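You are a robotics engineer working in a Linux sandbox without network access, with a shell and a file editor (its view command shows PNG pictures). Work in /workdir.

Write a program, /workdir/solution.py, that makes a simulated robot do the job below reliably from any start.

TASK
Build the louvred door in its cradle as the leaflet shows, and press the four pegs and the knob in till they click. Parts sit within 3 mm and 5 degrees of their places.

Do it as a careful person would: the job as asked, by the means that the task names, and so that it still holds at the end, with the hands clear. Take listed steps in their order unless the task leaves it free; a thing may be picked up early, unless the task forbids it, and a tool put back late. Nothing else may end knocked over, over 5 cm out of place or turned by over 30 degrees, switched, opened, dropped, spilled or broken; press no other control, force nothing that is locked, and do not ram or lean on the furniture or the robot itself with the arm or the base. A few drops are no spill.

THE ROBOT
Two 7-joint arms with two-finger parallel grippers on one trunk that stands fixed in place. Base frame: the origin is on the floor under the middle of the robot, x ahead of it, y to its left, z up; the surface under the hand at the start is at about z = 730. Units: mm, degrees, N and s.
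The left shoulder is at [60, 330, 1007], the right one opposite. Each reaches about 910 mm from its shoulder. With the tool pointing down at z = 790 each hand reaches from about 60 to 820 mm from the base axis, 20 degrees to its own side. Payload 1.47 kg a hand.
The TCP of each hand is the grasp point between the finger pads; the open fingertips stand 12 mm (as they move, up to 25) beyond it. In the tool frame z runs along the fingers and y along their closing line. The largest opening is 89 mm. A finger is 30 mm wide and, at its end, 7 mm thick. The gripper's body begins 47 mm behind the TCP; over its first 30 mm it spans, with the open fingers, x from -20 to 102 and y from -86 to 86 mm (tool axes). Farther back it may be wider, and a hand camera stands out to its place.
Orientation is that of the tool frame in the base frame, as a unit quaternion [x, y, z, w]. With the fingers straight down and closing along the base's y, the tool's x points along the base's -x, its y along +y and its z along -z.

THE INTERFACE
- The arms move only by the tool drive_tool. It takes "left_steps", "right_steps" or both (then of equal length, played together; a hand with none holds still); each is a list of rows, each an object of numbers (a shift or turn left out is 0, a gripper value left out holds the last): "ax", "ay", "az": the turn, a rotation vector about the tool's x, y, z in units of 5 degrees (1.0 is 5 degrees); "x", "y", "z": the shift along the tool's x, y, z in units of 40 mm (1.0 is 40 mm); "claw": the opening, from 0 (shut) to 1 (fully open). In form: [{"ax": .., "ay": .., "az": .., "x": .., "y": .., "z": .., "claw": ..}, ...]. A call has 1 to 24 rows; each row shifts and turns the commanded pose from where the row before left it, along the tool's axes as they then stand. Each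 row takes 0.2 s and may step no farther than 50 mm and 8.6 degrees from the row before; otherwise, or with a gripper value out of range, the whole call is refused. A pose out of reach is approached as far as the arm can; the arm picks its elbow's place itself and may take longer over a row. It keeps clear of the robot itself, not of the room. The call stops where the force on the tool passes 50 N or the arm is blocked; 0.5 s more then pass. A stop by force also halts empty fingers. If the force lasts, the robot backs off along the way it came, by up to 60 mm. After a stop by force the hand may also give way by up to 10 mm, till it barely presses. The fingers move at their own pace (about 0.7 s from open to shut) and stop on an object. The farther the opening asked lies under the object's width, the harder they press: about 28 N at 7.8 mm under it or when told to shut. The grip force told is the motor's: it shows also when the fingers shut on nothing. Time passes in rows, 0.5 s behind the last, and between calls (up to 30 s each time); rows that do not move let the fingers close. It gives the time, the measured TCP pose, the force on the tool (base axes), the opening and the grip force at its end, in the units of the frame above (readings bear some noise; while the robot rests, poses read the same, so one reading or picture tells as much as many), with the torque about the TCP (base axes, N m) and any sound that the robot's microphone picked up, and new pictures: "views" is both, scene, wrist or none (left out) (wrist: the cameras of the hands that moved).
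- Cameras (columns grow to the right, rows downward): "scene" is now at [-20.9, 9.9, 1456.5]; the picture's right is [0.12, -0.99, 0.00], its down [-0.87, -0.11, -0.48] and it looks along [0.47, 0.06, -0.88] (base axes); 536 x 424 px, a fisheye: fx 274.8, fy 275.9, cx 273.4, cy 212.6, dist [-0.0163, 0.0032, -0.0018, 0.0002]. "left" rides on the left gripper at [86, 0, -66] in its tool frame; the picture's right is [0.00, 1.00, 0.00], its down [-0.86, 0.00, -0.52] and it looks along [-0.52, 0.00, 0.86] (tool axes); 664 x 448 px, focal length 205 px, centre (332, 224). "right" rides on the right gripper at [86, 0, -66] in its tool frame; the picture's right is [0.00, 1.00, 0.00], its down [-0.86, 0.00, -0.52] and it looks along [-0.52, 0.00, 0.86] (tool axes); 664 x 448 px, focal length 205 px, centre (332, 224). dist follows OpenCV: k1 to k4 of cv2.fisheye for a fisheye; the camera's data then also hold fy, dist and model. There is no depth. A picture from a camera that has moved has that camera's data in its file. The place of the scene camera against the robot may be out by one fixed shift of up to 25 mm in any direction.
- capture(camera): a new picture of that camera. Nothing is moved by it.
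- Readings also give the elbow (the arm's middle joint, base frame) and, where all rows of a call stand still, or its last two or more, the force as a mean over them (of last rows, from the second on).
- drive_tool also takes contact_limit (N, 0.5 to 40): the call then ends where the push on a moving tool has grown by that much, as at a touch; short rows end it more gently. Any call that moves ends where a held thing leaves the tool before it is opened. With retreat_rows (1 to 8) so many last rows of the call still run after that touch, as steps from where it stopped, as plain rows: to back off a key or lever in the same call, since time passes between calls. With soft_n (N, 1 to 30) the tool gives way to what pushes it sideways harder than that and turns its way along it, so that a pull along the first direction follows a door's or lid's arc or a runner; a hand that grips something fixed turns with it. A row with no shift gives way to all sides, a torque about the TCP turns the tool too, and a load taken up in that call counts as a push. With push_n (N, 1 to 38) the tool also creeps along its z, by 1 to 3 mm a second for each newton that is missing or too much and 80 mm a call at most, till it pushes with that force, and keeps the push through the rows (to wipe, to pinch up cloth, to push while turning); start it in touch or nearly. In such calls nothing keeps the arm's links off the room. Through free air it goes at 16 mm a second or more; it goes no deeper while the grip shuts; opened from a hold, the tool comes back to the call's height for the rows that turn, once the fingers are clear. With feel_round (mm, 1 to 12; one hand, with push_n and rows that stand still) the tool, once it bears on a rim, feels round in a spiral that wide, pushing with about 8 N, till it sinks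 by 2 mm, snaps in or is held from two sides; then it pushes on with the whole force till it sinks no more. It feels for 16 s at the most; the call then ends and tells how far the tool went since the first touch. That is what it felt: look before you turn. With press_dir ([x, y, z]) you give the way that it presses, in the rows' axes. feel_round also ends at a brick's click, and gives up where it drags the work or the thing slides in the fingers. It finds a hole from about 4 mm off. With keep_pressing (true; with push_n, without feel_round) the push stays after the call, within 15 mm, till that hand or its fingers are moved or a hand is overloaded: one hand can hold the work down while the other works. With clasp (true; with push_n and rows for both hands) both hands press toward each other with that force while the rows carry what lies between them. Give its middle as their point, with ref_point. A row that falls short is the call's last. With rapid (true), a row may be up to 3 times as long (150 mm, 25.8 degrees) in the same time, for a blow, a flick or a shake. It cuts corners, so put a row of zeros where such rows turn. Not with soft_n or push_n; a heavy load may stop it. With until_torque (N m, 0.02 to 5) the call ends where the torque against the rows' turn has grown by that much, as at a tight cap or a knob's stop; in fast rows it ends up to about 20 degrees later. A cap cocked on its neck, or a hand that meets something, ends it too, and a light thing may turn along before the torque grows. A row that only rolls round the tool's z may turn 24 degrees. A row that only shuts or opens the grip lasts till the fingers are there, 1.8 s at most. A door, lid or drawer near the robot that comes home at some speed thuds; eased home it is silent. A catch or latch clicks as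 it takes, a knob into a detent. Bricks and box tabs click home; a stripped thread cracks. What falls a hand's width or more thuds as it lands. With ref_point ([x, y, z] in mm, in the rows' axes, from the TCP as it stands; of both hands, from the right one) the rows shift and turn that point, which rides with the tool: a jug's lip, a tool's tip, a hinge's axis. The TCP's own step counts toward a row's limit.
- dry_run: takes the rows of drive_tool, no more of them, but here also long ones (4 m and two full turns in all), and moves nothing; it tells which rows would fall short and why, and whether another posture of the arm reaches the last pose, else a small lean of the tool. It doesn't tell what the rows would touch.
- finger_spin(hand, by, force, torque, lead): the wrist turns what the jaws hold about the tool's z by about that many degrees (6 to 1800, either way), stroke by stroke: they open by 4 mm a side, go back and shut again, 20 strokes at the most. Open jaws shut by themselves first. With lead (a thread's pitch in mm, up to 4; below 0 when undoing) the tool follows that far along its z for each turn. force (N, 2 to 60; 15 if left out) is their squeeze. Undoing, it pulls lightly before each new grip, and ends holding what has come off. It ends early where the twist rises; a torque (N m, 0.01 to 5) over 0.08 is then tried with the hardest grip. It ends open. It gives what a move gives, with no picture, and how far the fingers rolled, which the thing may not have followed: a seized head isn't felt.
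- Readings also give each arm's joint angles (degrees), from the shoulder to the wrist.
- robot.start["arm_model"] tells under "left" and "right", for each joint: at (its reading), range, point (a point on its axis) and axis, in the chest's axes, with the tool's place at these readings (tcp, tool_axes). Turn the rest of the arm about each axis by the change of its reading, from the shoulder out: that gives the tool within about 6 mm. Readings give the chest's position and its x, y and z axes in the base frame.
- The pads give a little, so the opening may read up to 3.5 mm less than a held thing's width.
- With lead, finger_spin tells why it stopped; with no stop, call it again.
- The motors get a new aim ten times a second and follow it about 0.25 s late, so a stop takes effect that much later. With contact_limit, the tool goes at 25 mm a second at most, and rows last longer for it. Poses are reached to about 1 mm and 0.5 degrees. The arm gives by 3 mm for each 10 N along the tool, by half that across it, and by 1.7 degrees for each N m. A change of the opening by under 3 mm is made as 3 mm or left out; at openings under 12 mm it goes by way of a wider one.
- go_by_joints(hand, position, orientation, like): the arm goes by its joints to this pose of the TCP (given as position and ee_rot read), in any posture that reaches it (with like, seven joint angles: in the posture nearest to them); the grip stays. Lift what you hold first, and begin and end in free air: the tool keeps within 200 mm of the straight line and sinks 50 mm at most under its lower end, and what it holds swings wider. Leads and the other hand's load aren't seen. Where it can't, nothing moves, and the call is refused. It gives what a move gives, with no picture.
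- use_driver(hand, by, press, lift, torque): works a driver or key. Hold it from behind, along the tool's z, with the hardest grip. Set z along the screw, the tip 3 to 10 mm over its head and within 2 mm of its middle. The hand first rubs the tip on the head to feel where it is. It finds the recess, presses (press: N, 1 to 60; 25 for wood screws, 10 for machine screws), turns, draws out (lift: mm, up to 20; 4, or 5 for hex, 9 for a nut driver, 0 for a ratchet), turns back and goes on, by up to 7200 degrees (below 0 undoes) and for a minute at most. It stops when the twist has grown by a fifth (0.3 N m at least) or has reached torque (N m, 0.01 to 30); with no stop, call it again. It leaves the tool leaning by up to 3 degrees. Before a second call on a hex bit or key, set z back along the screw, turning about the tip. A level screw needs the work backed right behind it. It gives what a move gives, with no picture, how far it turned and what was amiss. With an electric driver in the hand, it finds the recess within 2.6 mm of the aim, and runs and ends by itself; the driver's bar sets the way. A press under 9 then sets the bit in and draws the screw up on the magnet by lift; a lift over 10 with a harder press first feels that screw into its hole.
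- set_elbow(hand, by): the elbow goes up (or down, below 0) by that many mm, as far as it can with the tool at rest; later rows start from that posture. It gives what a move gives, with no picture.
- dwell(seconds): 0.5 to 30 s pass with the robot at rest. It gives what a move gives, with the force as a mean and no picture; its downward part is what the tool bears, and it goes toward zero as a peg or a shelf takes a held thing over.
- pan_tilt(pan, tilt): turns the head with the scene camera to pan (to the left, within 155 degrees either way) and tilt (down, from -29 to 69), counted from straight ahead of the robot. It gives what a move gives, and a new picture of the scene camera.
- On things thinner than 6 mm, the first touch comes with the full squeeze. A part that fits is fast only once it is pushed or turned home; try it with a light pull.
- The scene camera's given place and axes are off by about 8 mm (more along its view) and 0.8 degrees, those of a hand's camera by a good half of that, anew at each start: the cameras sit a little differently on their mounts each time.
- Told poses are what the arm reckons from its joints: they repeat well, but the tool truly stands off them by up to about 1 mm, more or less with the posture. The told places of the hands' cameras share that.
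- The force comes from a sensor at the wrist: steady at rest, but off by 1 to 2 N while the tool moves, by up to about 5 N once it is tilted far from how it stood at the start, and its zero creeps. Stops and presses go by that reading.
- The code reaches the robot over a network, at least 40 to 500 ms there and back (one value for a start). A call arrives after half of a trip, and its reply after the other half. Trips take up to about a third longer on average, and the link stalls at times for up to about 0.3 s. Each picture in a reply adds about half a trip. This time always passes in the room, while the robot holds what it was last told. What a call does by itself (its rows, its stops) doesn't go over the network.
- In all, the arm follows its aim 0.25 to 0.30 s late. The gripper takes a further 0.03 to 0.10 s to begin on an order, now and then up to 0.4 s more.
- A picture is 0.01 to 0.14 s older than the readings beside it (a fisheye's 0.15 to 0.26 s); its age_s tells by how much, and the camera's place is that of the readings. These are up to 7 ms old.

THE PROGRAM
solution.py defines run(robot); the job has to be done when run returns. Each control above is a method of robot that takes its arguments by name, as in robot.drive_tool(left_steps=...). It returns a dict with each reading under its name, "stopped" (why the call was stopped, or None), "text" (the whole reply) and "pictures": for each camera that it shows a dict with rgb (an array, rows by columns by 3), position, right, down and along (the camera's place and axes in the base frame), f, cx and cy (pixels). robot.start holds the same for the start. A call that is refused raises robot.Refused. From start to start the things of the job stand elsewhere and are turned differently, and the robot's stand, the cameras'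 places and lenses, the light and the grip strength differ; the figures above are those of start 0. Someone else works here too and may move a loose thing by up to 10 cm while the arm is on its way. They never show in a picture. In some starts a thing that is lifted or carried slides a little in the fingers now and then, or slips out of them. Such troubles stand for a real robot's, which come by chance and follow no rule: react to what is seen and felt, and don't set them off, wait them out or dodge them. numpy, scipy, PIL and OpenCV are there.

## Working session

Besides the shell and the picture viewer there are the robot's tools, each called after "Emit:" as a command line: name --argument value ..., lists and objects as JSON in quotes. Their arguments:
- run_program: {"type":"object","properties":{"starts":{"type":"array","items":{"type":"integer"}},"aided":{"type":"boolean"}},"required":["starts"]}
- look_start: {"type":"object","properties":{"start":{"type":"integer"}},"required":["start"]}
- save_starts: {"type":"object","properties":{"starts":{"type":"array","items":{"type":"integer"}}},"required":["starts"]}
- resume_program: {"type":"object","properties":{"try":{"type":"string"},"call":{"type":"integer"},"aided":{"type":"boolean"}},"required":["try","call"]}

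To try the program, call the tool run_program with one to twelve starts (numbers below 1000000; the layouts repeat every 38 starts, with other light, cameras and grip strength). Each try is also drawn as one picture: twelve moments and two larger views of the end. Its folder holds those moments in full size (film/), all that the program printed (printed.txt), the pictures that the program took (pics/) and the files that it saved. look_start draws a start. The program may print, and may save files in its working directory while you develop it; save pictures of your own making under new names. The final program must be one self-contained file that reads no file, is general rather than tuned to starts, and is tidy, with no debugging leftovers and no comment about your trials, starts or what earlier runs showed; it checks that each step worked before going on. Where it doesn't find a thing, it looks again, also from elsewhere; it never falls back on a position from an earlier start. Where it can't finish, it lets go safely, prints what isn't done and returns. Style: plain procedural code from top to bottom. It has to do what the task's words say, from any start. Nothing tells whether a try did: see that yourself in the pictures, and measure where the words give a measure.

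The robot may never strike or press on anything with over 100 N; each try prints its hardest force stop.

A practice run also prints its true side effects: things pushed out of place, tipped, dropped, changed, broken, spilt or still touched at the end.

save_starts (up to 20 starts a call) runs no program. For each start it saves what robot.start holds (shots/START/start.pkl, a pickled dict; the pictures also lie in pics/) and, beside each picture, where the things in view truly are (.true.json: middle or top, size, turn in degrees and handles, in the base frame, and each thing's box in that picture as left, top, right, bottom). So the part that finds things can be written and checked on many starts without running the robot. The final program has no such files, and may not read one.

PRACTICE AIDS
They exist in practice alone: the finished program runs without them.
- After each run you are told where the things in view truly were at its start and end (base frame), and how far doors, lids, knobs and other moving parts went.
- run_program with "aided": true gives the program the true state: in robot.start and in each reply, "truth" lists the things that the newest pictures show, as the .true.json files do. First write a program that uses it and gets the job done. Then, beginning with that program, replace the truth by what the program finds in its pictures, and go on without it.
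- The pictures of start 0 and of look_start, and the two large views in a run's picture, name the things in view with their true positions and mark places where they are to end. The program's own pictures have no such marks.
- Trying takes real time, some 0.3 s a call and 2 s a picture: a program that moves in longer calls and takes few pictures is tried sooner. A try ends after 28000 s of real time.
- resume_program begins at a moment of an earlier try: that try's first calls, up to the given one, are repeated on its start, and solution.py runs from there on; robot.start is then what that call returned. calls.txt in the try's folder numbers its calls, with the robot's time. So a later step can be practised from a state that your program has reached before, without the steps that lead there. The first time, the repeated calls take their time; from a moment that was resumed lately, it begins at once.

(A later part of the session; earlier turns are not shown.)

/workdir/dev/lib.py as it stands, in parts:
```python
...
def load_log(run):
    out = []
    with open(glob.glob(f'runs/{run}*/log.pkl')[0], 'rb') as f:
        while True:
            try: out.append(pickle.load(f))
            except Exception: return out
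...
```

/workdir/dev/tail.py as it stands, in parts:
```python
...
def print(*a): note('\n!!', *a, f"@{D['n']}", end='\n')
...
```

```bash
cd /workdir; cat src/20_models.py; cat runs/038_start17/out.txt | cut -c1-700
```

```text
# ---------------------------------------------------------------- the parts
# An edge is (start, end, normal of one face, normal of the other); a box is (low corner, high corner).

def centred(x, y, z0, z1):
    return (-x / 2, -y / 2, z0), (x / 2, y / 2, z1)


def box_edges(box):
    box, edges = np.array(box, float), []
    for k, side_i, side_j in itertools.product(range(3), (0, 1), (0, 1)):
        i, j = (k + 1) % 3, (k + 2) % 3
        ends = box.copy()
        ends[:, i], ends[:, j] = box[side_i, i], box[side_j, j]
        edges.append([*ends, np.eye(3)[i] * (2 * side_i - 1), np.eye(3)[j] * (2 * side_j - 1)])
    return edges


def outline(corners, normal):
    return [[corners[i - 1], corners[i], normal, normal] for i in range(len(corners))]


def slot_rim(T, width, length):
    corners = np.array([[1, 1, 0], [1, -1, 0], [-1, -1, 0], [-1, 1, 0]]) * (width / 2, length / 2, 0)
    return outline(apply(T, corners), T[:3, 2])


def round_rim(centre, normal, radius):
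    spokes = turn(np.arange(16)[:, None] * 22.5 * normal) @ np.roll(normal, 1)
    return outline(centre + 1.01 * radius * spokes, normal)


def end_rim(radius, z, normal):
    return [[a, b, normal, unit((a + b) * (1, 1, 0))] for a, b, _, _ in round_rim(z * Z, Z, radius)]


def barrel_edges(r0, z0, r1, z1):
    spokes = turn(np.arange(16)[:, None] * 22.5 * Z) @ X
    lean = (r0 - r1) / (z1 - z0) * Z
    return [[r0 * s + z0 * Z, r1 * s + z1 * Z] + [unit(turn(side * Z) @ s + lean) for side in (11.25, -11.25)] for s in spokes]


def shape(boxes, edges, flips=(), step=3.0, is_round=False):
    """Samples the edges and lists the turns that leave the shape as it is. The samples of one edge err together."""
    edges = np.array(edges, float)
    length = norm(edges[:, 1] - edges[:, 0])
    counts = np.maximum(np.where(length < 5, 1, 3), length // step).astype(int)
    weights = 1 / (0.1 + 0.02 * counts * np.where(length < 5, 16, 1))
    index = np.repeat(np.arange(len(edges)), counts)
    along = np.concatenate([(np.arange(c) + 0.8) / (c + 0.6) for c in counts])[:, None]
    start, end, face1, face2 = edges[index].transpose(1, 0, 2)
    bend = np.sum(face1 * face2, axis=1)
    boxes = np.array(boxes, float)
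    return dict(boxes=boxes, edges=edges, points=start + along * (end - start), tangent=unit(end - start), weight=weights[index],
                faces=np.stack([face1, face2], 1), smooth=(bend > 0.8) & (bend < 0.99), round=is_round,
                cores=np.concatenate([boxes * (x, y, 1) for x, y in ((0.9, 0.4), (0.7, 0.7), (0.4, 0.9))]) if is_round else boxes,
                flips=np.array([np.eye(4)] + [spin(180 * axis) for axis in flips]))


def stile_shape(side):
    """A stile with its slots on top (side 1) or underneath (side -1), and its holes toward -x."""
    box = centred(28, 340, -17, 17)
    edges = box_edges(box)
    for y, slant, width, length in [(y, SLANT, 6, 30) for y in SLAT_Y] + [(y, 0, 10.4, 28.4) for y in RAIL_Y]:
        edges += slot_rim(frame(turn(slant * Z), (0, y, 17 * side)) @ spin(90 * (1 - side) * Y), width, length)
    for y in RAIL_Y:
        edges += round_rim(np.array([-14, y, 5 * side]), -X, 4.2)
    if side < 0:
        edges += round_rim(np.array([-14, 0, KNOB_Z]), -X, 4.7)
    return shape([box], edges)


def rail_shape():
    boxes = [centred(28, 40, -60, 60), centred(10, 28, 60, 84), centred(10, 28, -84, -60)]
    edges = sum(map(box_edges, boxes), [])
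    for side, z in itertools.product((-1, 1), (-72, 72)):
        edges += round_rim(np.array([5 * side, 0, z]), side * X, 4.2)
    return shape(boxes, edges, flips=(X, Y, Z), step=2.5)


def turned_shape(point, taper, *steps):
    """A round part from widening steps of (radius, z0, z1), tapered to a point of that radius. Its edges look rounded."""
    radius, z0, _ = steps[0]
    edges = barrel_edges(point, z0 + 0.3, radius - 0.3, z0 + taper) + end_rim(point, z0 + 0.3, -Z)
    for k, (radius, z0, z1) in enumerate(steps):
        edges += barrel_edges(radius - 0.25, z0 + (1 if k else taper), radius - 0.25, z1) + end_rim(radius - 0.3, z0 + 0.4, -Z) * (k > 0)
    edges += end_rim(radius - 0.35, z1 - 0.3, Z)
    return shape([centred(2 * r, 2 * r, z0, z1) for r, z0, z1 in steps], edges, step=1.5, is_round=True)


def cradle_shape():
    base, trough = ((-45, -190, 0), (85, 190, 16.3)), ((-30, -185, 16.3), (34, 185, 61.3))
    posts = [((16, y - 12, 61.3), (34, y + 12, 229.3)) for y in (-158, 158)]
    walls = [((-30, -185, 16), (34, 185, 50)), ((-30, -185, 50), (-14.3, 185, 61)), ((14.3, -185, 50), (34, 185, 61)),
             ((-15, -185, 50), (15, -170.5, 61)), ((-15, 170.5, 50), (15, 185, 61))]
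    edges = sum(map(box_edges, [base, trough] + posts), []) + slot_rim(shift(61.3 * Z), 28.6, 340.8)
    return shape([base] + walls + posts, edges)


def slat_block_shape():
    box = centred(200, 176, 0, 23.5)
    return shape([box], box_edges(box), flips=(Z,))


def rail_block_shape():
    box = centred(120, 190, 0, 30)
    edges = box_edges(box)
    for y in (-40, 40):
        edges += slot_rim(shift((35, y, 30)), 11, 29)
    for y in (-38, 0, 38, 76):
        edges += round_rim(np.array([-35, y, 30]), Z, 4.5)
    return shape([box], edges)


def rack_shape():
    boxes = [centred(120, 180, 0, 5)] + [((-60, y - 10, 0), (60, y + 10, 16)) for y in (-100, 100)]
    return shape(boxes + [((-6, y - 6, 16), (6, y + 6, 40)) for y in (-100, 100)], sum(map(box_edges, boxes), []))


def finger_shape():
    """What the camera sees of a finger, from the middle of its pad's end."""
    pad, plate = ((-14.6, 0.25, -38), (14.6, 1.5, -2.1)), ((-15, 1.5, -22), (15, 6.1, -2.1))
    rib = (-8, 6, -35), (8, 12.9, -12.7)
    edges = [e for e in box_edges(pad) if e[0][1] == e[1][1] < 1 and e[1][2] > -10]
    edges += [e for e in box_edges(plate) + box_edges(rib) if e[1][1] > 6 and e[1][2] > -15]
    return shape([pad, plate, rib], edges, step=1.5)


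SLANT = 35
SLAT_Y = 28 * np.arange(-4, 5)
RAIL_Y = (-150, 150)
KNOB_Z = 4
SHAPES = {
    'cradle': cradle_shape(), 'slat block': slat_block_shape(), 'rail block': rail_block_shape(),
    'hinge stile': stile_shape(1), 'knob stile': stile_shape(-1), 'rail': rail_shape(),
    'slat': shape([centred(6, 30, -72.5, 72.5)], box_edges(centred(5.2, 29.6, -72.4, 72.4)), flips=(X, Y, Z), step=2.5),
    'rack': rack_shape(), 'finger': finger_shape(),
    'peg': turned_shape(2.3, 6, (4, -21, 1), (6, 1, 21)),
    'knob': turned_shape(3, 4, (4.5, -16.5, -6.5), (7, -6.5, 0.5), (12.2, 0.5, 17.5)),
}
FIXTURES = ('cradle', 'rail block', 'slat block')
COUNTS = {'hinge stile': 1, 'knob stile': 1, 'rail': 2, 'slat': 9, 'peg': 4, 'knob': 1}

# Colours against the grey bench, as redness, warmth and brightness (see tints), and their spread.
WOOD = (-0.03, 0.6, 0.1), (0.11, 0.25, 0.7)
COLOURS = {'hinge stile': WOOD, 'knob stile': WOOD, 'rail': WOOD, 'slat': ((0.02, 0.75, 0), (0.12, 0.3, 0.7)),
           'peg': ((0.1, 0.29, -0.7), (0.07, 0.15, 0.45)), 'knob': ((0, -0.04, 0.75), (0.08, 0.12, 0.3))}

# Where the parts are kept: block, and poses in the block's frame.
STORES = {
    'slat': ('slat block', [shift((x, y, 78.5)) for x in (-70, 0, 70) for y in (-60, 0, 60)]),
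    'rail': ('rail block', [shift((35, y, 90)) for y in (-40, 40)]),
    'peg': ('rail block', [shift((-35, y, 29)) for y in (-38, 0, 38, 76)]),
    'knob': ('rail block', [shift((-35, -76, 36.5))]),
}


def all_of(kind):
    return [t for t in THINGS if t['kind'] == kind]


def the(kind):
    return all_of(kind)[0]


def without(*things):
    return [t for t in THINGS if not any(t is other for other in things)]


def gripper_boxes(width):
    """The hand in the tool frame at this opening: pads first, then ribs, knuckles, body and camera."""
    half, tip = width / 2, fingertip(width)
    finger = [((-15.5, half, tip - 40), (15.5, half + 7, tip)),
              ((-8, half, tip - 30), (8, half + 13.5, tip - 6.5)),
              ((-10, half, tip - 42), (10, half + 19, tip - 30)),
              ((-17, half, tip - 55), (17, half + 25, tip - 40)),
              ((-19, min(half, 12), -75), (19, max(half + 36, 55), tip - 55))]
    boxes = []
    for (x0, y0, z0), (x1, y1, z1) in finger:
        boxes += [((x0, y0, z0), (x1, y1, z1)), ((x0, -y1, z0), (x1, -y0, z1))]
    return np.array(boxes + [centred(44, 112, -77, -47), centred(62, 112, -110, -77), centred(78, 112, -150, -110),
                             centred(92, 104, -295, -150), ((76, -17, -98), (108, 17, -60)),
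                             ((30, -12, -150), (98, 12, -92))], float)


def fingertip(width):
    return np.sqrt(55 ** 2 - (width / 2 - 9) ** 2) - 29.9


def solids(T, boxes):
    """The boxes at the poses T, as frames at their middles and half sizes."""
    return T[..., None, :, :] @ shift(boxes.mean(axis=-2)), (boxes[..., 1, :] - boxes[..., 0, :]) / 2


def joined(parts):
    frames, halves = zip(*parts)
    return np.concatenate(frames, -3), np.concatenate(halves, -2)


def solids_of(things, key='boxes'):
    return joined([solids(t['pose'], SHAPES[t['kind']][key]) for t in things] + [solids(np.eye(4), np.zeros((0, 2, 3)))])


def gaps(A, half_a, B, half_b):
    """The gap between pairs of boxes along their best separating axis; below zero they overlap."""
    relative = inverse(A) @ B
    R, middle = relative[:, :3, :3], relative[:, :3, 3:]
    own, other = np.broadcast_to(np.eye(3), R.shape), R.transpose(0, 2, 1)
    crossed = np.cross(own[:, :, None], other[:, None]).reshape(-1, 9, 3)
    axes = np.concatenate([own, other, np.where(norm(crossed)[..., None] > 1e-3, unit(crossed), X)], 1)
    return (abs(axes @ middle) - abs(axes) @ half_a[..., None] - abs(axes @ R) @ half_b[..., None]).max(axis=(1, 2))


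def clearance(movers, obstacles, cap=20):
    """For each pose and box of the movers, the gap to the nearest obstacle, up to cap."""
    (frames, half), (others, other_half) = movers, obstacles
    A, half = frames.reshape(-1, 4, 4), np.broadcast_to(half, frames.shape[:-2] + (3,)).reshape(-1, 3)
    extent = (abs(A[:, :3, :3]) @ half[..., None])[..., 0] + cap
    other_extent = (abs(others[:, :3, :3]) @ other_half[..., None])[..., 0]
    low, high = others[:, :3, 3] - other_extent, others[:, :3, 3] + other_extent
    out = np.full(len(A), float(cap))
    for first in range(0, len(A), 1000):
        lows, highs = (A[first:first + 1000, :3, 3] + side * extent[first:first + 1000] for side in (-1, 1))
        near = np.flatnonzero(np.all((low < highs.max(0)) & (high > lows.min(0)), axis=1))
        a, b = np.nonzero(np.all([(lows[:, k, None] < high[near, k]) & (highs[:, k, None] > low[near, k]) for k in range(3)], axis=0))
        np.minimum.at(out, first + a, gaps(A[first + a], half[first + a], others[near[b]], other_half[near[b]]))
    return out.reshape(frames.shape[:-2])
survey t=72 cpu=51 cradle(595.5 260.4) 
0 hinge s@35 | L c5 w28 t0>0 d1.1 m67@39 g28.1 ~(0.7 -0.7 6.5)(0.4 -0.3 -0.0) <feel it sank and bears again, or is> T(0.7 -0.2 11.9)(0.4 -0.3 -0.2) p-0.5 m66@60 t=156
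1 rail@60 | L c5 w40 t15>15 d2.9 m75@64 g40.0 ~(0.6 0.2 4.6) T(0.3 0.1 14.6) p-4.2 m61@87 t=214
2 rail@87 | shove slat(25.9 1.8)l t18@87 (26.1 0.7) survey t=303 cpu=31 cradle(595.5 260.5) 
| R c13 w28 t1>90 d1.1 m86@135 g28.1 [refused@146] t(0.1 -0.3 -0.3) t(-0.2 -0.5 -0.2) t(1.8 0.1 -0.2) t(-0.9 -0.1 -0.2) t(1.9 -1.5 0.2) T(0.0 -1.8 14.8) p-1.4 m82@188 t=434
3 slat@188 | L c6 w6 t1>0 d1.0 m80@194 g6.0 T(-0.1 0.0 10.9) p-0.5 m78@217 t=494
4 slat@217 | L c7 w6 t15>15 d2.1 m68@221 g6.0 T(0.0 -0.2 10.9) p2.8 m77@241 t=539
5 slat@241 | L c9 w30 t29>30 d1.1 m41@244 g29.9 s16@258 t(0.7 0.1 0.8) t(0.7 -0.5 1.2) t(1.9 0.0 0.7) T(-0.8 -0.5 10.1) p0.5 m41@280 t=606
6 slat@280 | L c6 w6 t15>15 d1.6 m74@284 g6.0 T(0.5 -0.1 10.8) p0.3 m89@304 t=651
7 slat@304 | L c8 w30 t30>30 d1.2 m76@308 g29.9 h(0.6 0.2 8.3)@321 t(0.8 -0.0 1.6) t(1.0 -0.4 1.7) t(2.2 -0.1 2.0) ~(-0.7 -0.2 2.1) t(0.7 -0.3 2.6) h(-0.2 -0.1 -7.0)@346 felt(0.5 -0.8) t(1.6 -0.3 -0.1) t(0.6 -1.5 0.1) t(1.2 0.8 0.2) t(4.5 -0.2 0.5) t(-2.3 -0.6 0.7) felt(0.7 -1.2) t(0.6 -0.4 0.2) t(-0.0 -1.4 0.7) t(2.7 0.4 0.9) t(2.6 -1.4 1.4) T(-1.7 1.2 11.3) m4@422 
!! slat: the slat is not in its seat @422
survey t=928 cpu=29 cradle(595.4 260.3) 
7 slat@460 | R c9 w30 t30>30 d0.5 m90@463 g29.9 T(0.1 -0.3 11.6) p1.1 m72@483 t=999
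8 slat@483 | L c8 w6 t30>30 d0.6 m87@488 g6.0 T(0.5 -0.7 10.6) p1.0 m71@507 t=1051
9 slat@507 | L c9 w30 t45>45 d1.8 m82@511 g29.9 t(0.3 -0.6 -0.1) t(1.0 0.8 -0.2) t(1.8 0.1 -0.1) t(-1.1 -0.4 -0.0) felt(-0.1 0.1) t(0.8 -0.4 -0.0) t(0.6 -0.8 0.2) t(0.8 1.7 0.2) t(3.8 0.1 0.2) t(-2.8 -0.3 0.5) felt(0.2 -0.2) t(0.6 -0.6 -0.0) t(-0.3 -1.2 0.4) t(2.1 0.6 0.3) t(2.3 -1.6 0.6) t(-1.2 1.3 0.6) felt(0.5 -0.5) t(0.4 -0.0 0.6) t(5.8 0.2 0.3) T(-5.6 0.1 11.2) m14@646 
!! slat: the slat is not in its seat @646
survey t=1362 cpu=31 cradle(595.6 260.3) 
9 slat@684 | L c8 w6 t19>0 d0.8 m78@688 g6.0 T(0.2 -0.3 10.8) p0.8 m79@712 t=1442
10 slat@712 | R c10 w30 t30>30 d0.8 m65@716 g29.9 T(0.8 0.2 8.5) p-0.2 m79@737 t=1495
11 slat@737 | shove slat(0.0 -22.0)l t35@737 short11@743 
!! slat: the hand was held up @743

!! Not done: slat, knob stile, peg, peg, peg, peg, knob @743
end t=1518 real=2183 cpu=207 looks=138
```

```bash
cd /workdir; cat dev/v5.py dev/v6.py dev/lib.py | cut -c1-220; cat runs/038_start17/ctl.txt | head -60
```

```text
# python dev/v5.py RUN half n1 n2 ... : crops round the part being worked on, plain and with the model
exec(open('dev/lib.py').read())
L=load_log(sys.argv[1]); half=int(sys.argv[2]); top=[]; bottom=[]; ns=sys.argv[3:]
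sc=max(1,min(5,1700//(2*half*len(ns))))
for n in ns:
    e=entry(L,int(n)); v=restore(e); nxt=L[min(L.index(e)+1,len(L)-1)] if False else None
    kind=e['tag'].split(' ',1)[-1]
    p=(held() or sorted(all_of(kind),key=lambda t:norm(t['pose'][:3,3]-apply(v['tool'],60*Z[None])[0])) or [None])[0]
    c=p['pose'][:3,3] if p else apply(v['tool'],60*Z[None])[0]
    print(e['n'],e['tag'],e['hand'],c.round())
    top.append(zoom(v,c,half,sc,[])); bottom.append(zoom(v,c,half,sc,None))
sheet(top+bottom,len(ns))
# python dev/v6.py RUN n1 n2 ... : whole pictures with the model (add 'p' for plain)
exec(open('dev/lib.py').read())
ims=[]
for a in sys.argv[1:]:
    if 'start' in a: L=load_log(a); continue
    e=entry(L,int(a.rstrip('p'))); v=restore(e); print(e['n'],e['tag'],e['hand']); ims.append(draw(v,[] if 'p' in a else None,sc=1,mask=False,gain=1.2))
sheet(ims,min(len(ims),2))
# loads the source parts into this namespace, for offline work
import glob, pickle, time, sys, os
for _f in sorted(glob.glob('/workdir/src/*.py')): exec(compile(open(_f).read(), _f, 'exec'))
np.set_printoptions(precision=2, suppress=True, linewidth=200)
def six(T): return np.r_[T[:3, 3], Rotation.from_matrix(T[:3, :3]).as_rotvec(degrees=True)]
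def old_views(path):
    for h in HANDS: MOUNT[h] = CAMERA.copy()
    L = pickle.load(open(path, 'rb'))
    return [make_view(h, p, r) for h, r, p in L], L
def draw(view, things=None, sc=2, col=(0, 255, 0), mask=True, gain=1):
    things = THINGS if things is None else things
    rgb = (255 * (view['rgb'] / 255) ** (1 / gain)).astype(np.uint8)
    im = cv2.resize(rgb[..., ::-1], None, fx=sc, fy=sc, interpolation=cv2.INTER_CUBIC)
    if mask:
        m = cv2.resize(view['free'].astype(np.uint8), None, fx=sc, fy=sc, interpolation=cv2.INTER_NEAREST)
        im[cv2.morphologyEx(m, cv2.MORPH_GRADIENT, np.ones((2, 2), np.uint8)) > 0] = (255, 0, 255)
    if things:
        for t, c in zip(things, visible(view, things)):
            for q in project(view, apply(t['pose'], SHAPES[t['kind']]['points'][c])):
                x, y = np.round((q + 0.5) * sc - 0.5).astype(int); im[y:y + 1 + (sc > 2), x:x + 1 + (sc > 2)] = col
    return im
def sheet(ims, nc, path='viz/a.png', rot=True):
    ims = [np.ascontiguousarray(i[::-1, ::-1]) if rot else i for i in ims]
    h = max(i.shape[0] for i in ims); w = max(i.shape[1] for i in ims)
    ims = [cv2.copyMakeBorder(i, 0, h - i.shape[0], 0, w - i.shape[1], cv2.BORDER_CONSTANT) for i in ims]
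    while len(ims) % nc: ims.append(np.zeros_like(ims[0]))
    cv2.imwrite(path, np.vstack([np.hstack(ims[i:i + nc]) for i in range(0, len(ims), nc)]))
STARTS = (0, 1, 6, 7, 15, 17, 18, 19, 23, 30, 33, 35)
def survey_views(s):
    views, L = old_views(f'runs/009_start{s}/log.pkl'); st = pickle.load(open(f'shots/{s}/start.pkl', 'rb'))
    return views, [make_view(h, st['pictures'][h], st) for h in HANDS], L
def mounts(): return [np.r_[MOUNT[h][:3,3]-CAMERA[:3,3],six(inverse(CAMERA)@MOUNT[h])[3:]] for h in HANDS]
def edge_index(model):
    e = model['edges']; out = []; P = model['points']
    step = 1.5 if (model['round'] or model is SHAPES['finger']) else None
    for st in (3.0, 2.5, 1.5, 2.0):
        ln = norm(e[:, 1] - e[:, 0]); c = np.maximum(np.where(ln < 5, 1, 3), ln // st).astype(int)
        if c.sum() == len(P): return np.repeat(np.arange(len(e)), c)
def edge_obs(views, thing, acc, key=None, reach=2.5):
    model = SHAPES[thing['kind']]; idx = edge_index(model)
    for v in views:
        c = visible(v, [thing])[0]
        if len(c) < 3: continue
        points, across, offset, weight = match_edges(v, thing, c, reach); C = camera(v)
        local = (points - C[:3, 3]) @ C[:3, :3]
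        pull = np.c_[across, -np.sum(across * local[:, :2], 1) / local[:, 2]] * v['f'] / local[:, 2:] @ C[:3, :3].T @ thing['pose'][:3, :3]
        acc.setdefault(key or thing['kind'], []).append(np.c_[idx[c], pull, offset, weight])
def edge_report(acc, key, kind=None, minlen=5, minn=30):
    A = np.concatenate(acc[key]); model = SHAPES[kind or key]
    for k, e in enumerate(model['edges']):
        a = A[A[:, 0] == k]
        if len(a) < minn or norm(e[1] - e[0]) < minlen: continue
        x = np.zeros(3)
        for sc in (2, 1, .5, .4, .4):
            w = a[:, 5] / (1 + ((a[:, 4] - a[:, 1:4] @ x) / sc) ** 2)
            H = a[:, 1:4].T @ (w[:, None] * a[:, 1:4]); x = np.linalg.solve(H + 0.004 * np.trace(H) * np.eye(3) + 1e-9 * np.eye(3), a[:, 1:4].T @ (w * a[:, 4]))
        r = a[:, 4] - a[:, 1:4] @ x; ev = np.linalg.eigvalsh(H)
        print(key, ' '.join(f'{a_:g}' if abs(a_ - b_) < .01 else f'{a_:.0f}..{b_:.0f}' for a_, b_ in zip(e[0].round(1), e[1].round(1))), 'off', x.round(1), f'n={len(a)} sup={np.mean(np.sqrt(a[:,5])*(abs(r)<.8)):.2f} c={e
def truth_things(T):
    out = {}
    for i, t in enumerate(T):
        k = {'louvre slat': 'slat', 'tenoned rail': 'rail', 'walnut peg': 'peg'}.get(t['name'], t['name'])
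        if 'stile' in k: out[k] = dict(kind=k, pose=frame(turn(((t['yaw'] + 180) % 180 - 90) * Z), t['centre']))
        elif t['tilt'] == 0: out[f'{k} {i}'] = dict(kind=k, pose=frame(turn((t['yaw'] + 90) * Z), t['centre']))
    return out

def compare(T):
    out = []; used = set()
    for t in T:
        k = {'louvre slat': 'slat', 'tenoned rail': 'rail', 'walnut peg': 'peg'}.get(t['name'], t['name'])
        c = [(norm(x['pose'][:3, 3] - t['centre']), i) for i, x in enumerate(THINGS) if x['kind'] == k]
        d, i = min(c) if c else (999, -1)
        if d < 8: used.add(i)
        if d > 2.2: out.append(f"{k}{t['centre']}t{t['tilt']} d={d:.1f}")
    return out, [(x['kind'], x['pose'][:3, 3].round().tolist(), round(float(x['pose'][2, 2]), 1), round(float(x.get('merit', 0)), 2)) for i, x in enumerate(THINGS) if i not in used and x['kind'] in COLOURS and x['kind'] 
def world(s):
    views, op, L = survey_views(s); m, g, T = pickle.load(open(f'dev/w{s}.pkl', 'rb')); MOUNT.update(m); GREY.update(g); THINGS[:] = T
    [mask_hand(v) for v in views]; return views, L
def crop(view, thing, half=70, sc=2, **kw):
    im = draw(view, [thing], sc=sc, **kw); c = (project(view, thing['pose'][:3, 3]) * sc).astype(int); h = half * sc
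    im = cv2.copyMakeBorder(im, h, h, h, h, cv2.BORDER_CONSTANT); c = np.clip(c, 0, np.array(im.shape[1::-1]) - 2 * h)
    return im[c[1]:c[1] + 2 * h, c[0]:c[0] + 2 * h]
def topmap(sc=0.6, view=None):
    im = np.zeros((int(780 * sc), int(1340 * sc), 3), np.uint8)
    px = lambda p: np.stack([(710 - p[..., 1]) * sc, (920 - p[..., 0]) * sc], -1).astype(np.int32)
    for lo, hi in sorted(CLUTTER, key=lambda b: b[1][2]):
        c = cv2.applyColorMap(np.uint8([[np.clip((hi[2] - 730) / 250 * 255, 0, 255)]]), cv2.COLORMAP_JET)[0, 0].tolist()
        cv2.rectangle(im, px(np.array(lo)).tolist(), px(np.array(hi)).tolist(), c, -1)
    for F, h in zip(*solids_of(THINGS)):
        cv2.polylines(im, [cv2.convexHull(px(apply(F, np.array(list(itertools.product((-1, 1), repeat=3))) * h)))], True, (255, 255, 255), 1)
    return im
def load_log(run):
    out = []
    with open(glob.glob(f'runs/{run}*/log.pkl')[0], 'rb') as f:
        while True:
            try: out.append(pickle.load(f))
            except Exception: return out
def entry(L, n): return min(L, key=lambda e: abs(e['n'] - n))
def restore(e):
    import copy
    MOUNT.update(e['mount']); GREY.update(e['grey']); THINGS[:] = copy.deepcopy(e['things'])
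    rgb = cv2.imdecode(e['png'], 1)
    v = dict(hand=e['hand'], tool=e['tool'].copy(), rgb=rgb, image=cv2.GaussianBlur(rgb.astype(np.float32), (0, 0), 0.6), f=e['f'], centre=e['centre'], width=e['width'])
    mask_hand(v); STATE['readings'] = {e['hand'] + '_position': e['told'][:3, 3], e['hand'] + '_ee_rot': Rotation.from_matrix(e['told'][:3, :3]).as_quat(), e['hand'] + '_grip_width': e['width']}
    globals()['look'] = lambda hand: v
    return v
def zoom(view, point, half=60, sc=5, things=None, gain=1.2):
    im = draw(view, things, sc=sc, mask=False, gain=gain); c = (project(view, point) * sc).astype(int); h = half * sc
    im = cv2.copyMakeBorder(im, h, h, h, h, cv2.BORDER_CONSTANT); c = np.clip(c, 0, np.array(im.shape[1::-1]) - 2 * h)
    return im[c[1]:c[1] + 2 * h, c[0]:c[0] + 2 * h]
hing left 1 (0, 0) (0.2 0.3 -7.2)(0.2 -0.2 -0.0)
rail left 3 (0, 0) (0.2 0.4 -6.9)
rail right 1 (0, 0) (-0.3 -0.2 -6.1)
rail right 3 (0, 0) (-0.3 0.1 -6.4)
rail right 1 (0, 1.7) (1.5 -0.4 -7.7)
rail right 2 (0, -1.7) (-1.2 0.2 -4.0)
rail right 6 (0, 0) (0.5 -0.3 -3.3)
rail right 1 (1.1, 0) (0.2 -1.3 -6.4)
slat left 5 (0, 0) (0.2 0.3 -7.2)
slat left 2 (0, 0) (-0.4 0.1 -3.9)
slat left 4 (0, 0) (0.2 0.4 -4.4)
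slat left 3 (0, 0) (-0.1 -0.4 -6.9)
slat left 2 (0, 1.7) (1.8 0.2 -3.6)
slat left 3 (0, -1.7) (-2.2 -0.0 -6.4)
slat left 2 (0, 0) (0.1 -0.3 -4.0)
slat left 3 (0, 0) (0.3 0.1 -6.9)
slat left 3 (0, 0) (0.0 -0.2 -7.4)
slat left 4 (0, 1.7) (2.0 0.5 -4.2)
slat left 1 (0, -1.7) (-1.6 -0.0 -7.3)
slat left 6 (0, 0) (0.3 -0.4 -4.1)
slat left 3 (1.1, 0) (0.1 -1.0 -6.8)
slat left 2 (-1.1, 0) (-0.0 1.5 -3.8)
slat left 4 (0, 3.2) (3.2 -0.4 -4.5)
slat left 3 (0, -3.2) (-3.6 -0.4 -6.4)
slat left 2 (0, 0) (-0.2 -0.2 -4.9)
slat left 4 (1.1, -1.7) (-2.1 -0.9 -4.9)
slat left 2 (-1.1, 1.7) (1.9 1.2 -3.2)
slat left 5 (1.1, 1.7) (2.0 -1.1 -6.8)
slat left 1 (-1.1, -1.7) (-2.0 1.0 -6.7)
slat right 2 (0, 0) (0.5 -0.1 -4.8)
slat left 1 (0, 0) (-0.0 0.0 -6.3)
slat left 2 (0, 0) (-0.1 0.3 -4.2)
slat left 2 (0, 0) (-0.2 0.4 -3.5)
slat left 6 (0, 1.7) (0.6 -0.1 -4.6)
slat left 1 (0, -1.7) (-1.5 0.2 -7.4)
slat left 2 (0, 0) (-0.4 -0.1 -3.7)
slat left 4 (1.1, 0) (-0.3 -0.7 -4.1)
slat left 3 (-1.1, 0) (-0.1 1.3 -7.2)
slat left 2 (0, 3.2) (3.3 0.4 -4.3)
slat left 2 (0, -3.2) (-3.2 0.1 -3.7)
slat left 2 (0, 0) (-0.1 -0.5 -4.4)
slat left 3 (1.1, -1.7) (-2.0 -1.5 -7.4)
slat left 2 (-1.1, 1.7) (1.6 0.9 -4.2)
slat left 6 (1.1, 1.7) (0.9 -1.7 -4.2)
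slat left 4 (-1.1, -1.7) (-1.5 0.9 -3.7)
slat left 6 (0, 0) (-0.5 -0.2 -3.8)
slat left 2 (0, 4.8) (4.4 0.0 -4.1)
slat left 1 (0, -4.8) (-5.0 -0.3 -7.2)
slat left 6 (0, 0) (0.4 -0.8 -4.5)
slat right 3 (0, 0) (0.1 -0.5 -6.8)
```

```bash
cd /workdir; cat src/30_vision.py
```

```text
# ---------------------------------------------------------------- pictures and edge fitting

CAMERA = frame(np.array([Y, turn(-121.07 * Y) @ Z, turn(-31.07 * Y) @ Z]).T, (86.5, 0, -66))


def make_view(hand, picture, readings):
    axes = Rotation.from_matrix(np.array([picture['right'], picture['down'], picture['along']]).T).as_matrix()
    rgb = picture['rgb']
    view = dict(hand=hand, tool=frame(axes @ CAMERA[:3, :3].T, readings[hand + '_position']), rgb=rgb,
                image=cv2.GaussianBlur(rgb.astype(np.float32), (0, 0), 0.6), f=picture['f'],
                centre=np.array([picture['cx'], picture['cy']]) - 0.5, width=readings[hand + '_grip_width'])
    mask_hand(view)
    return view


def mask_hand(view):
    """Marks the pixels that are free of the hand itself and of the picture's border."""
    rows, columns = view['rgb'].shape[:2]
    grid = np.stack(np.meshgrid(np.arange(0.5, columns, 2), np.arange(0.5, rows, 2)), -1)
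    mount = MOUNT[view['hand']]
    far = mount[:3, 3] + 400 * rays(view, grid.reshape(-1, 2)) @ view['tool'][:3, :3]
    frames, half = solids(np.eye(4), gripper_boxes(view['width'])[:-3])
    covered = blocked(mount[:3, 3], far, frames, half + 1.2).reshape(grid.shape[:2])
    view['free'] = np.zeros((rows, columns), bool)
    view['free'][4:-4, 4:-4] = ~covered.repeat(2, 0).repeat(2, 1)[4:rows - 4, 4:columns - 4]


def camera(view):
    return view['tool'] @ MOUNT[view['hand']]


def rays(view, pixels):
    flat = (pixels - view['centre']) / view['f']
    return unit(np.concatenate([flat, np.ones_like(flat[..., :1])], -1)) @ camera(view)[:3, :3].T


def project(view, points):
    C = camera(view)
    local = (points - C[:3, 3]) @ C[:3, :3]
    return local[..., :2] / np.maximum(local[..., 2:], 1e-3) * view['f'] + view['centre']


def pixel_index(view, pixels):
    rows, columns = view['free'].shape
    return (np.clip(pixels[..., 1] + 0.5, 0, rows - 1).astype(int),
            np.clip(pixels[..., 0] + 0.5, 0, columns - 1).astype(int))


def blocked(eye, points, frames, half):
    """Whether one of the boxes lies between the eye and each point."""
    out = np.zeros(len(points), bool)
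    sight = points - eye
    length = norm(sight)
    for T, size in zip(frames, half):
        middle = T[:3, 3] - eye
        near = np.flatnonzero((middle @ middle - (sight @ middle / length) ** 2 < size @ size) & ~out)
        origin, way = -middle @ T[:3, :3], sight[near] @ T[:3, :3] + 1e-9
        first, second = (-size - origin) / way, (size - origin) / way
        enter, leave = np.minimum(first, second).max(1), np.maximum(first, second).min(1)
        out[near] = (enter < leave) & (enter < 1) & (leave > 0)
    return out


def facing(model, eye, chosen=slice(None)):
    """Which edge samples of a shape show from an eye that is given in the shape's own frame."""
    toward = unit(eye[..., None, :] - model['points'][chosen])
    one, other = (np.sum(toward * model['faces'][chosen, k], -1) for k in (0, 1))
    return np.where(model['smooth'][chosen], one * other < 0, np.maximum(one, other) > 0.1)


def visible(view, things):
    """For each thing, the edge samples that this view can show."""
    eye = camera(view)[:3, 3]
    chosen, points = [], []
    for thing in things:
        model = SHAPES[thing['kind']]
        world = apply(thing['pose'], model['points'])
        shown = facing(model, apply(inverse(thing['pose']), eye[None])[0])
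        shown &= thing['view'] is view if 'view' in thing else view['free'][pixel_index(view, project(view, world))]
        chosen.append(np.flatnonzero(shown))
        points.append(world[shown])
    present = {id(t): t for t in [*THINGS, *things] if t.get('view', view) is view}
    frames, half = solids_of(present.values(), 'cores')
    hidden = np.split(blocked(eye, np.concatenate(points), frames, half - 0.6), np.cumsum([len(c) for c in chosen]))
    return [c[~h] for c, h in zip(chosen, hidden)]


def match_edges(view, thing, chosen, reach):
    """Looks across each sample for the picture's edge: points, normals, offsets (px) and weights."""
    model = SHAPES[thing['kind']]
    points = apply(thing['pose'], model['points'][chosen])
    pixels = project(view, points)
    along = unit(project(view, points + 0.1 * model['tangent'][chosen] @ thing['pose'][:3, :3].T) - pixels)
    across = along[:, ::-1] * (-1, 1)
    steps = np.arange(-reach - 1, reach + 1.01, 0.5)
    lines = []
    for side in (-1, 0, 1):
        at = (pixels[:, None] + steps[:, None] * across[:, None] + side * along[:, None]).astype(np.float32)
        lines.append(cv2.remap(view['image'], at[..., 0], at[..., 1], cv2.INTER_CUBIC, borderMode=cv2.BORDER_REPLICATE))
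    profile = sum(lines) / 3
    slope, askew = norm(profile[:, 2:] - profile[:, :-2]), norm(lines[2] - lines[0])[:, 2:-2] / 2
    middle = slope[:, 1:-1]
    peak = (middle >= slope[:, 2:]) & (middle > slope[:, :-2]) & (askew < 0.6 * middle)
    merit = peak * np.sqrt(middle) * np.exp(-(steps[2:-2] / reach) ** 2)
    row, best = np.arange(len(points)), merit.argmax(1) + 1
    before, top, after = slope[row, best - 1], slope[row, best], slope[row, best + 1]
    offset = steps[best + 1] + 0.25 * np.clip((before - after) / np.minimum(before - 2 * top + after, -1e-6), -1, 1)
    contrast = top / (25 + profile[row, best + 1].mean(1))
    return points, across, offset, np.clip((contrast - 0.025) / 0.075, 0, 1) * (merit.max(1) > 0)


def freedom(things, shifts, turns, pivot=None):
    """Lets things move as one in a fit, by about so many mm and degrees along and about the pivot's axes."""
    pivot = shift(things[0]['pose'][:3, 3]) if pivot is None else pivot
    return things, pivot, np.r_[np.ones(3) * shifts, np.ones(3) * turns]


def fit(views, freedoms, reaches=(4, 3, 2, 1.5), calibrate=False):
    """Moves things, and with calibrate the cameras too, till their edges lie on those in the pictures."""
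    things = list({id(t): t for group, _, _ in freedoms for t in group}.values())
    spread = [s for _, _, s in freedoms]
    if calibrate:
        spread += [np.repeat((4, 0.4), 3)] * 2 + [np.repeat((0.3, 0.05), 3)] * len(views)
    spread = np.concatenate(spread)
    total = np.zeros(len(spread))
    for stage, reach in enumerate(reaches):
        if stage % 2 == 0:
            seen = [visible(view, things) for view in views]
        blocks = []
        for v, view in enumerate(views):
            C = camera(view)
            for thing, chosen in zip(things, seen[v]):
                if len(chosen) < 3:
                    continue
                points, across, offset, weight = match_edges(view, thing, chosen, reach)
                local = (points - C[:3, 3]) @ C[:3, :3]
                pull = np.c_[across, -np.sum(across * local[:, :2], 1) / local[:, 2]] * view['f'] / local[:, 2:]
                pull = pull @ C[:3, :3].T
                movers = [(k, pivot, 1) for k, (group, pivot, _) in enumerate(freedoms) if any(t is thing for t in group)]
                if calibrate:
                    movers.append((len(freedoms) + HANDS.index(view['hand']), C, -1))
                if calibrate and 'view' not in thing:
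                    movers.append((len(freedoms) + 2 + v, C, -1))
                jacobian = np.hstack([sign * np.c_[pull @ P[:3, :3], np.radians(np.cross(points - P[:3, 3], pull)) @ P[:3, :3]]
                                      for _, P, sign in movers])
                columns = np.concatenate([6 * k + np.arange(6) for k, _, _ in movers])
                blocks.append((columns, jacobian, offset, weight * SHAPES[thing['kind']]['weight'][chosen]))
        step = np.zeros(len(spread))
        for scale in (0.6, 0.3, 0.2, 0.2):
            normal, right = np.diag(spread ** -2.0), -total / spread ** 2
            for columns, jacobian, offset, weight in blocks:
                robust = weight / (1 + ((offset - jacobian @ step[columns]) / (scale * reach)) ** 2)
                normal[np.ix_(columns, columns)] += jacobian.T @ (robust[:, None] * jacobian)
                right[columns] += jacobian.T @ (robust * offset)
            step = np.linalg.solve(normal, right)
        total += step
        moves = [twist(six) for six in step.reshape(-1, 6)]
        for (group, pivot, _), move in zip(freedoms, moves):
            for thing in group:
                thing['pose'] = pivot @ move @ inverse(pivot) @ thing['pose']
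        if calibrate:
            for hand, move in zip(HANDS, moves[len(freedoms):]):
                MOUNT[hand] = MOUNT[hand] @ move
            for view, move in zip(views, moves[len(freedoms) + 2:]):
                before, view['tool'] = view['tool'], camera(view) @ move @ inverse(MOUNT[view['hand']])
                for finger in [t for t in things if t.get('view') is view]:
                    finger['pose'] = view['tool'] @ inverse(before) @ finger['pose']


def agreement(views, thing):
    """How much of a thing's edges the pictures bear out, and how much of them is in view."""
    model, hits, total = SHAPES[thing['kind']], 0, 0
    for view in views:
        chosen = visible(view, [thing])[0]
        if len(chosen):
            points, _, offset, contrast = match_edges(view, thing, chosen, 1.5)
            sight = unit(points - camera(view)[:3, 3]) @ thing['pose'][:3, :3]
            weight = model['weight'][chosen] * norm(np.cross(sight, model['tangent'][chosen]))
            hits += np.sum(weight * np.sqrt(contrast) * np.exp(-(offset / 0.9) ** 4))
            total += weight.sum()
    return hits, total


def support(views, thing):
    hits, total = agreement(views, thing)
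    return hits / (total + 5)
```

```bash
cd /workdir; python - <<'E'
exec(open('dev/lib.py').read())
L=load_log('038_start17')
print([(e['n'],e['tag']) for e in L if 244<=e['n']<=330 or 507<=e['n']<=560])
E
python dev/v5.py 038_start17 75 258 321 525
```

```text
[(244, 'pick slat'), (254, 'grip slat'), (256, 'grip slat'), (258, 'grip slat'), (280, 'seat slat'), (284, 'pick slat'), (294, 'grip slat'), (296, 'grip slat'), (298, 'grip slat'), (304, 'seat slat'), (308, 'pick slat'), (319, 'grip slat'), (321, 'grip slat'), (323, 'grip slat'), (507, 'seat slat'), (511, 'pick slat'), (521, 'grip slat'), (523, 'grip slat'), (525, 'grip slat'), (547, 'grip slat'), (549, 'grip slat'), (551, 'grip slat')]
258 grip slat left [594. 316. 915.]
321 grip slat left [572. 260. 915.]
525 grip slat left [595. 204. 916.]
```

View /workdir/viz/a.png

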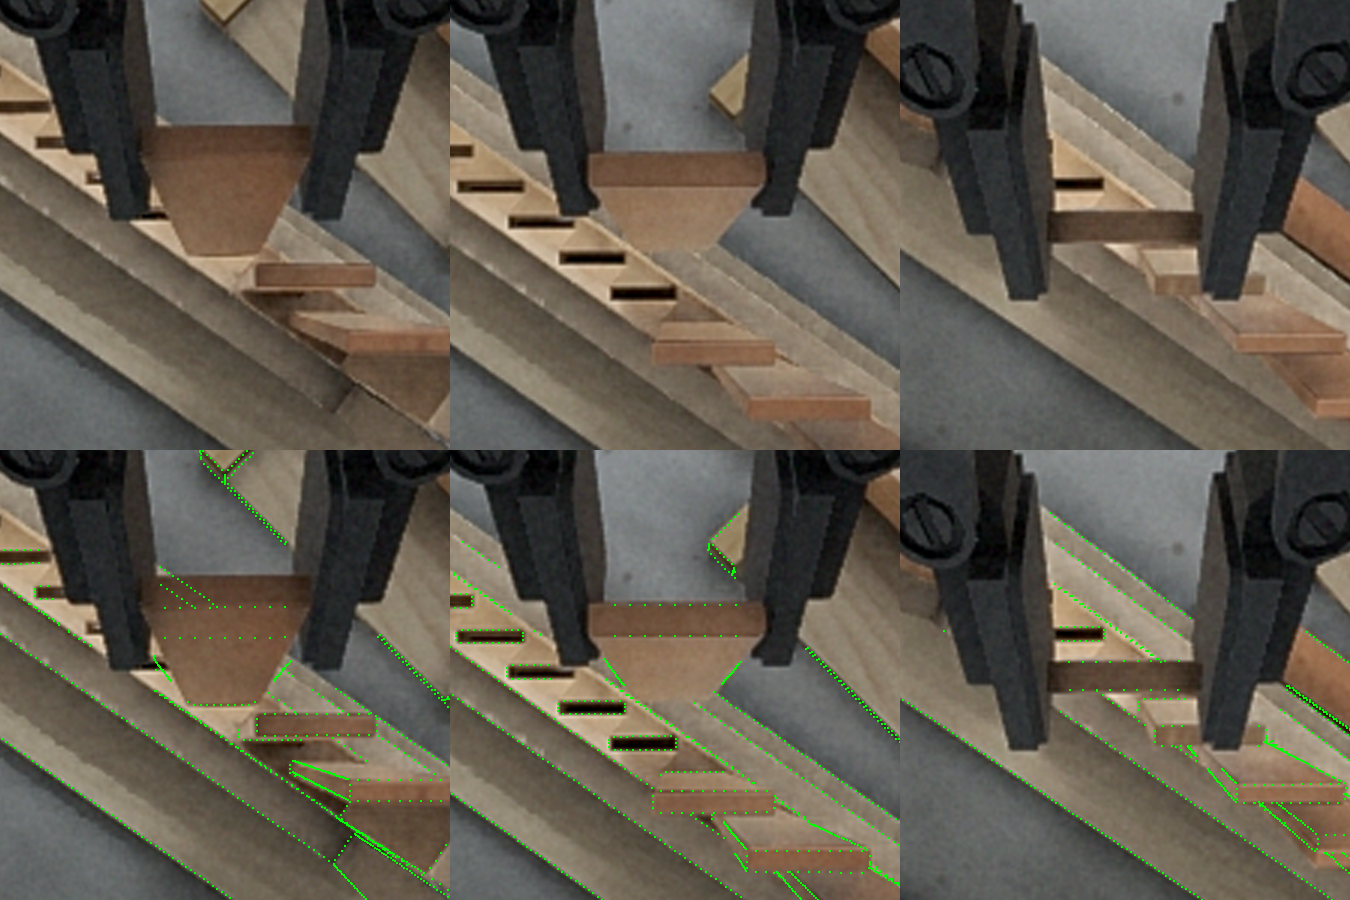

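```bash
cd /workdir; cat > dev/st1.py <<'E'
import glob,re,collections,sys
S=collections.defaultdict(list)
for f in sorted(glob.glob('runs/0[2-9]*/out.txt')):
    if int(f[5:8])<int(sys.argv[1]): continue
    for l in open(f):
        m=re.match(r'\d+ (slat|rail|peg|knob)@',l)
        if not m: continue
        for seg in l.split('|')[1:]:
            g=re.match(r' (\w) c(\d+) w(\d+) t(\d+)>(\d+)',seg)
            if not g or ' g' not in seg: continue
            S[(m[1],int(g[3]),int(g[5]))].append((len(re.findall(r' t\(',seg)),f[5:16]))
for k in sorted(S):
    v=[a for a,b in S[k]]
    print(k,len(v),'first',sum(a==0 for a in v),'miss',[ (a,b[0:3]+b[9:]) for a,b in S[k] if a>1])
E
python dev/st1.py 26
```

```text
('knob', 24, 21) 2 first 1 miss []
('knob', 24, 45) 1 first 1 miss []
('knob', 24, 47) 3 first 3 miss []
('knob', 24, 52) 1 first 0 miss [(3, '03828')]
('peg', 12, 0) 27 first 27 miss []
('peg', 12, 15) 5 first 5 miss []
('peg', 12, 30) 1 first 0 miss [(5, '0261/')]
('peg', 12, 33) 1 first 1 miss []
('peg', 12, 45) 35 first 31 miss [(19, '0261/'), (8, '0320/'), (19, '0338/')]
('peg', 12, 60) 4 first 3 miss [(14, '0336/')]
('peg', 12, 64) 1 first 1 miss []
('peg', 42, 0) 17 first 17 miss []
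('rail', 28, 60) 1 first 1 miss []
('rail', 28, 75) 2 first 2 miss []
('rail', 28, 90) 1 first 0 miss [(8, '03823')]
('rail', 40, 15) 32 first 28 miss [(4, '0324/'), (14, '0337/'), (4, '03828')]
('rail', 40, 45) 2 first 2 miss []
('rail', 40, 75) 1 first 1 miss []
('slat', 6, 0) 83 first 72 miss [(4, '0324/'), (6, '03833')]
('slat', 6, 15) 46 first 41 miss []
('slat', 6, 30) 15 first 11 miss [(4, '0320/'), (4, '0323/')]
('slat', 6, 45) 1 first 1 miss []
('slat', 30, 15) 7 first 6 miss [(3, '0337/')]
('slat', 30, 30) 5 first 3 miss [(3, '03817'), (13, '03817')]
('slat', 30, 45) 3 first 1 miss [(16, '03817')]
```

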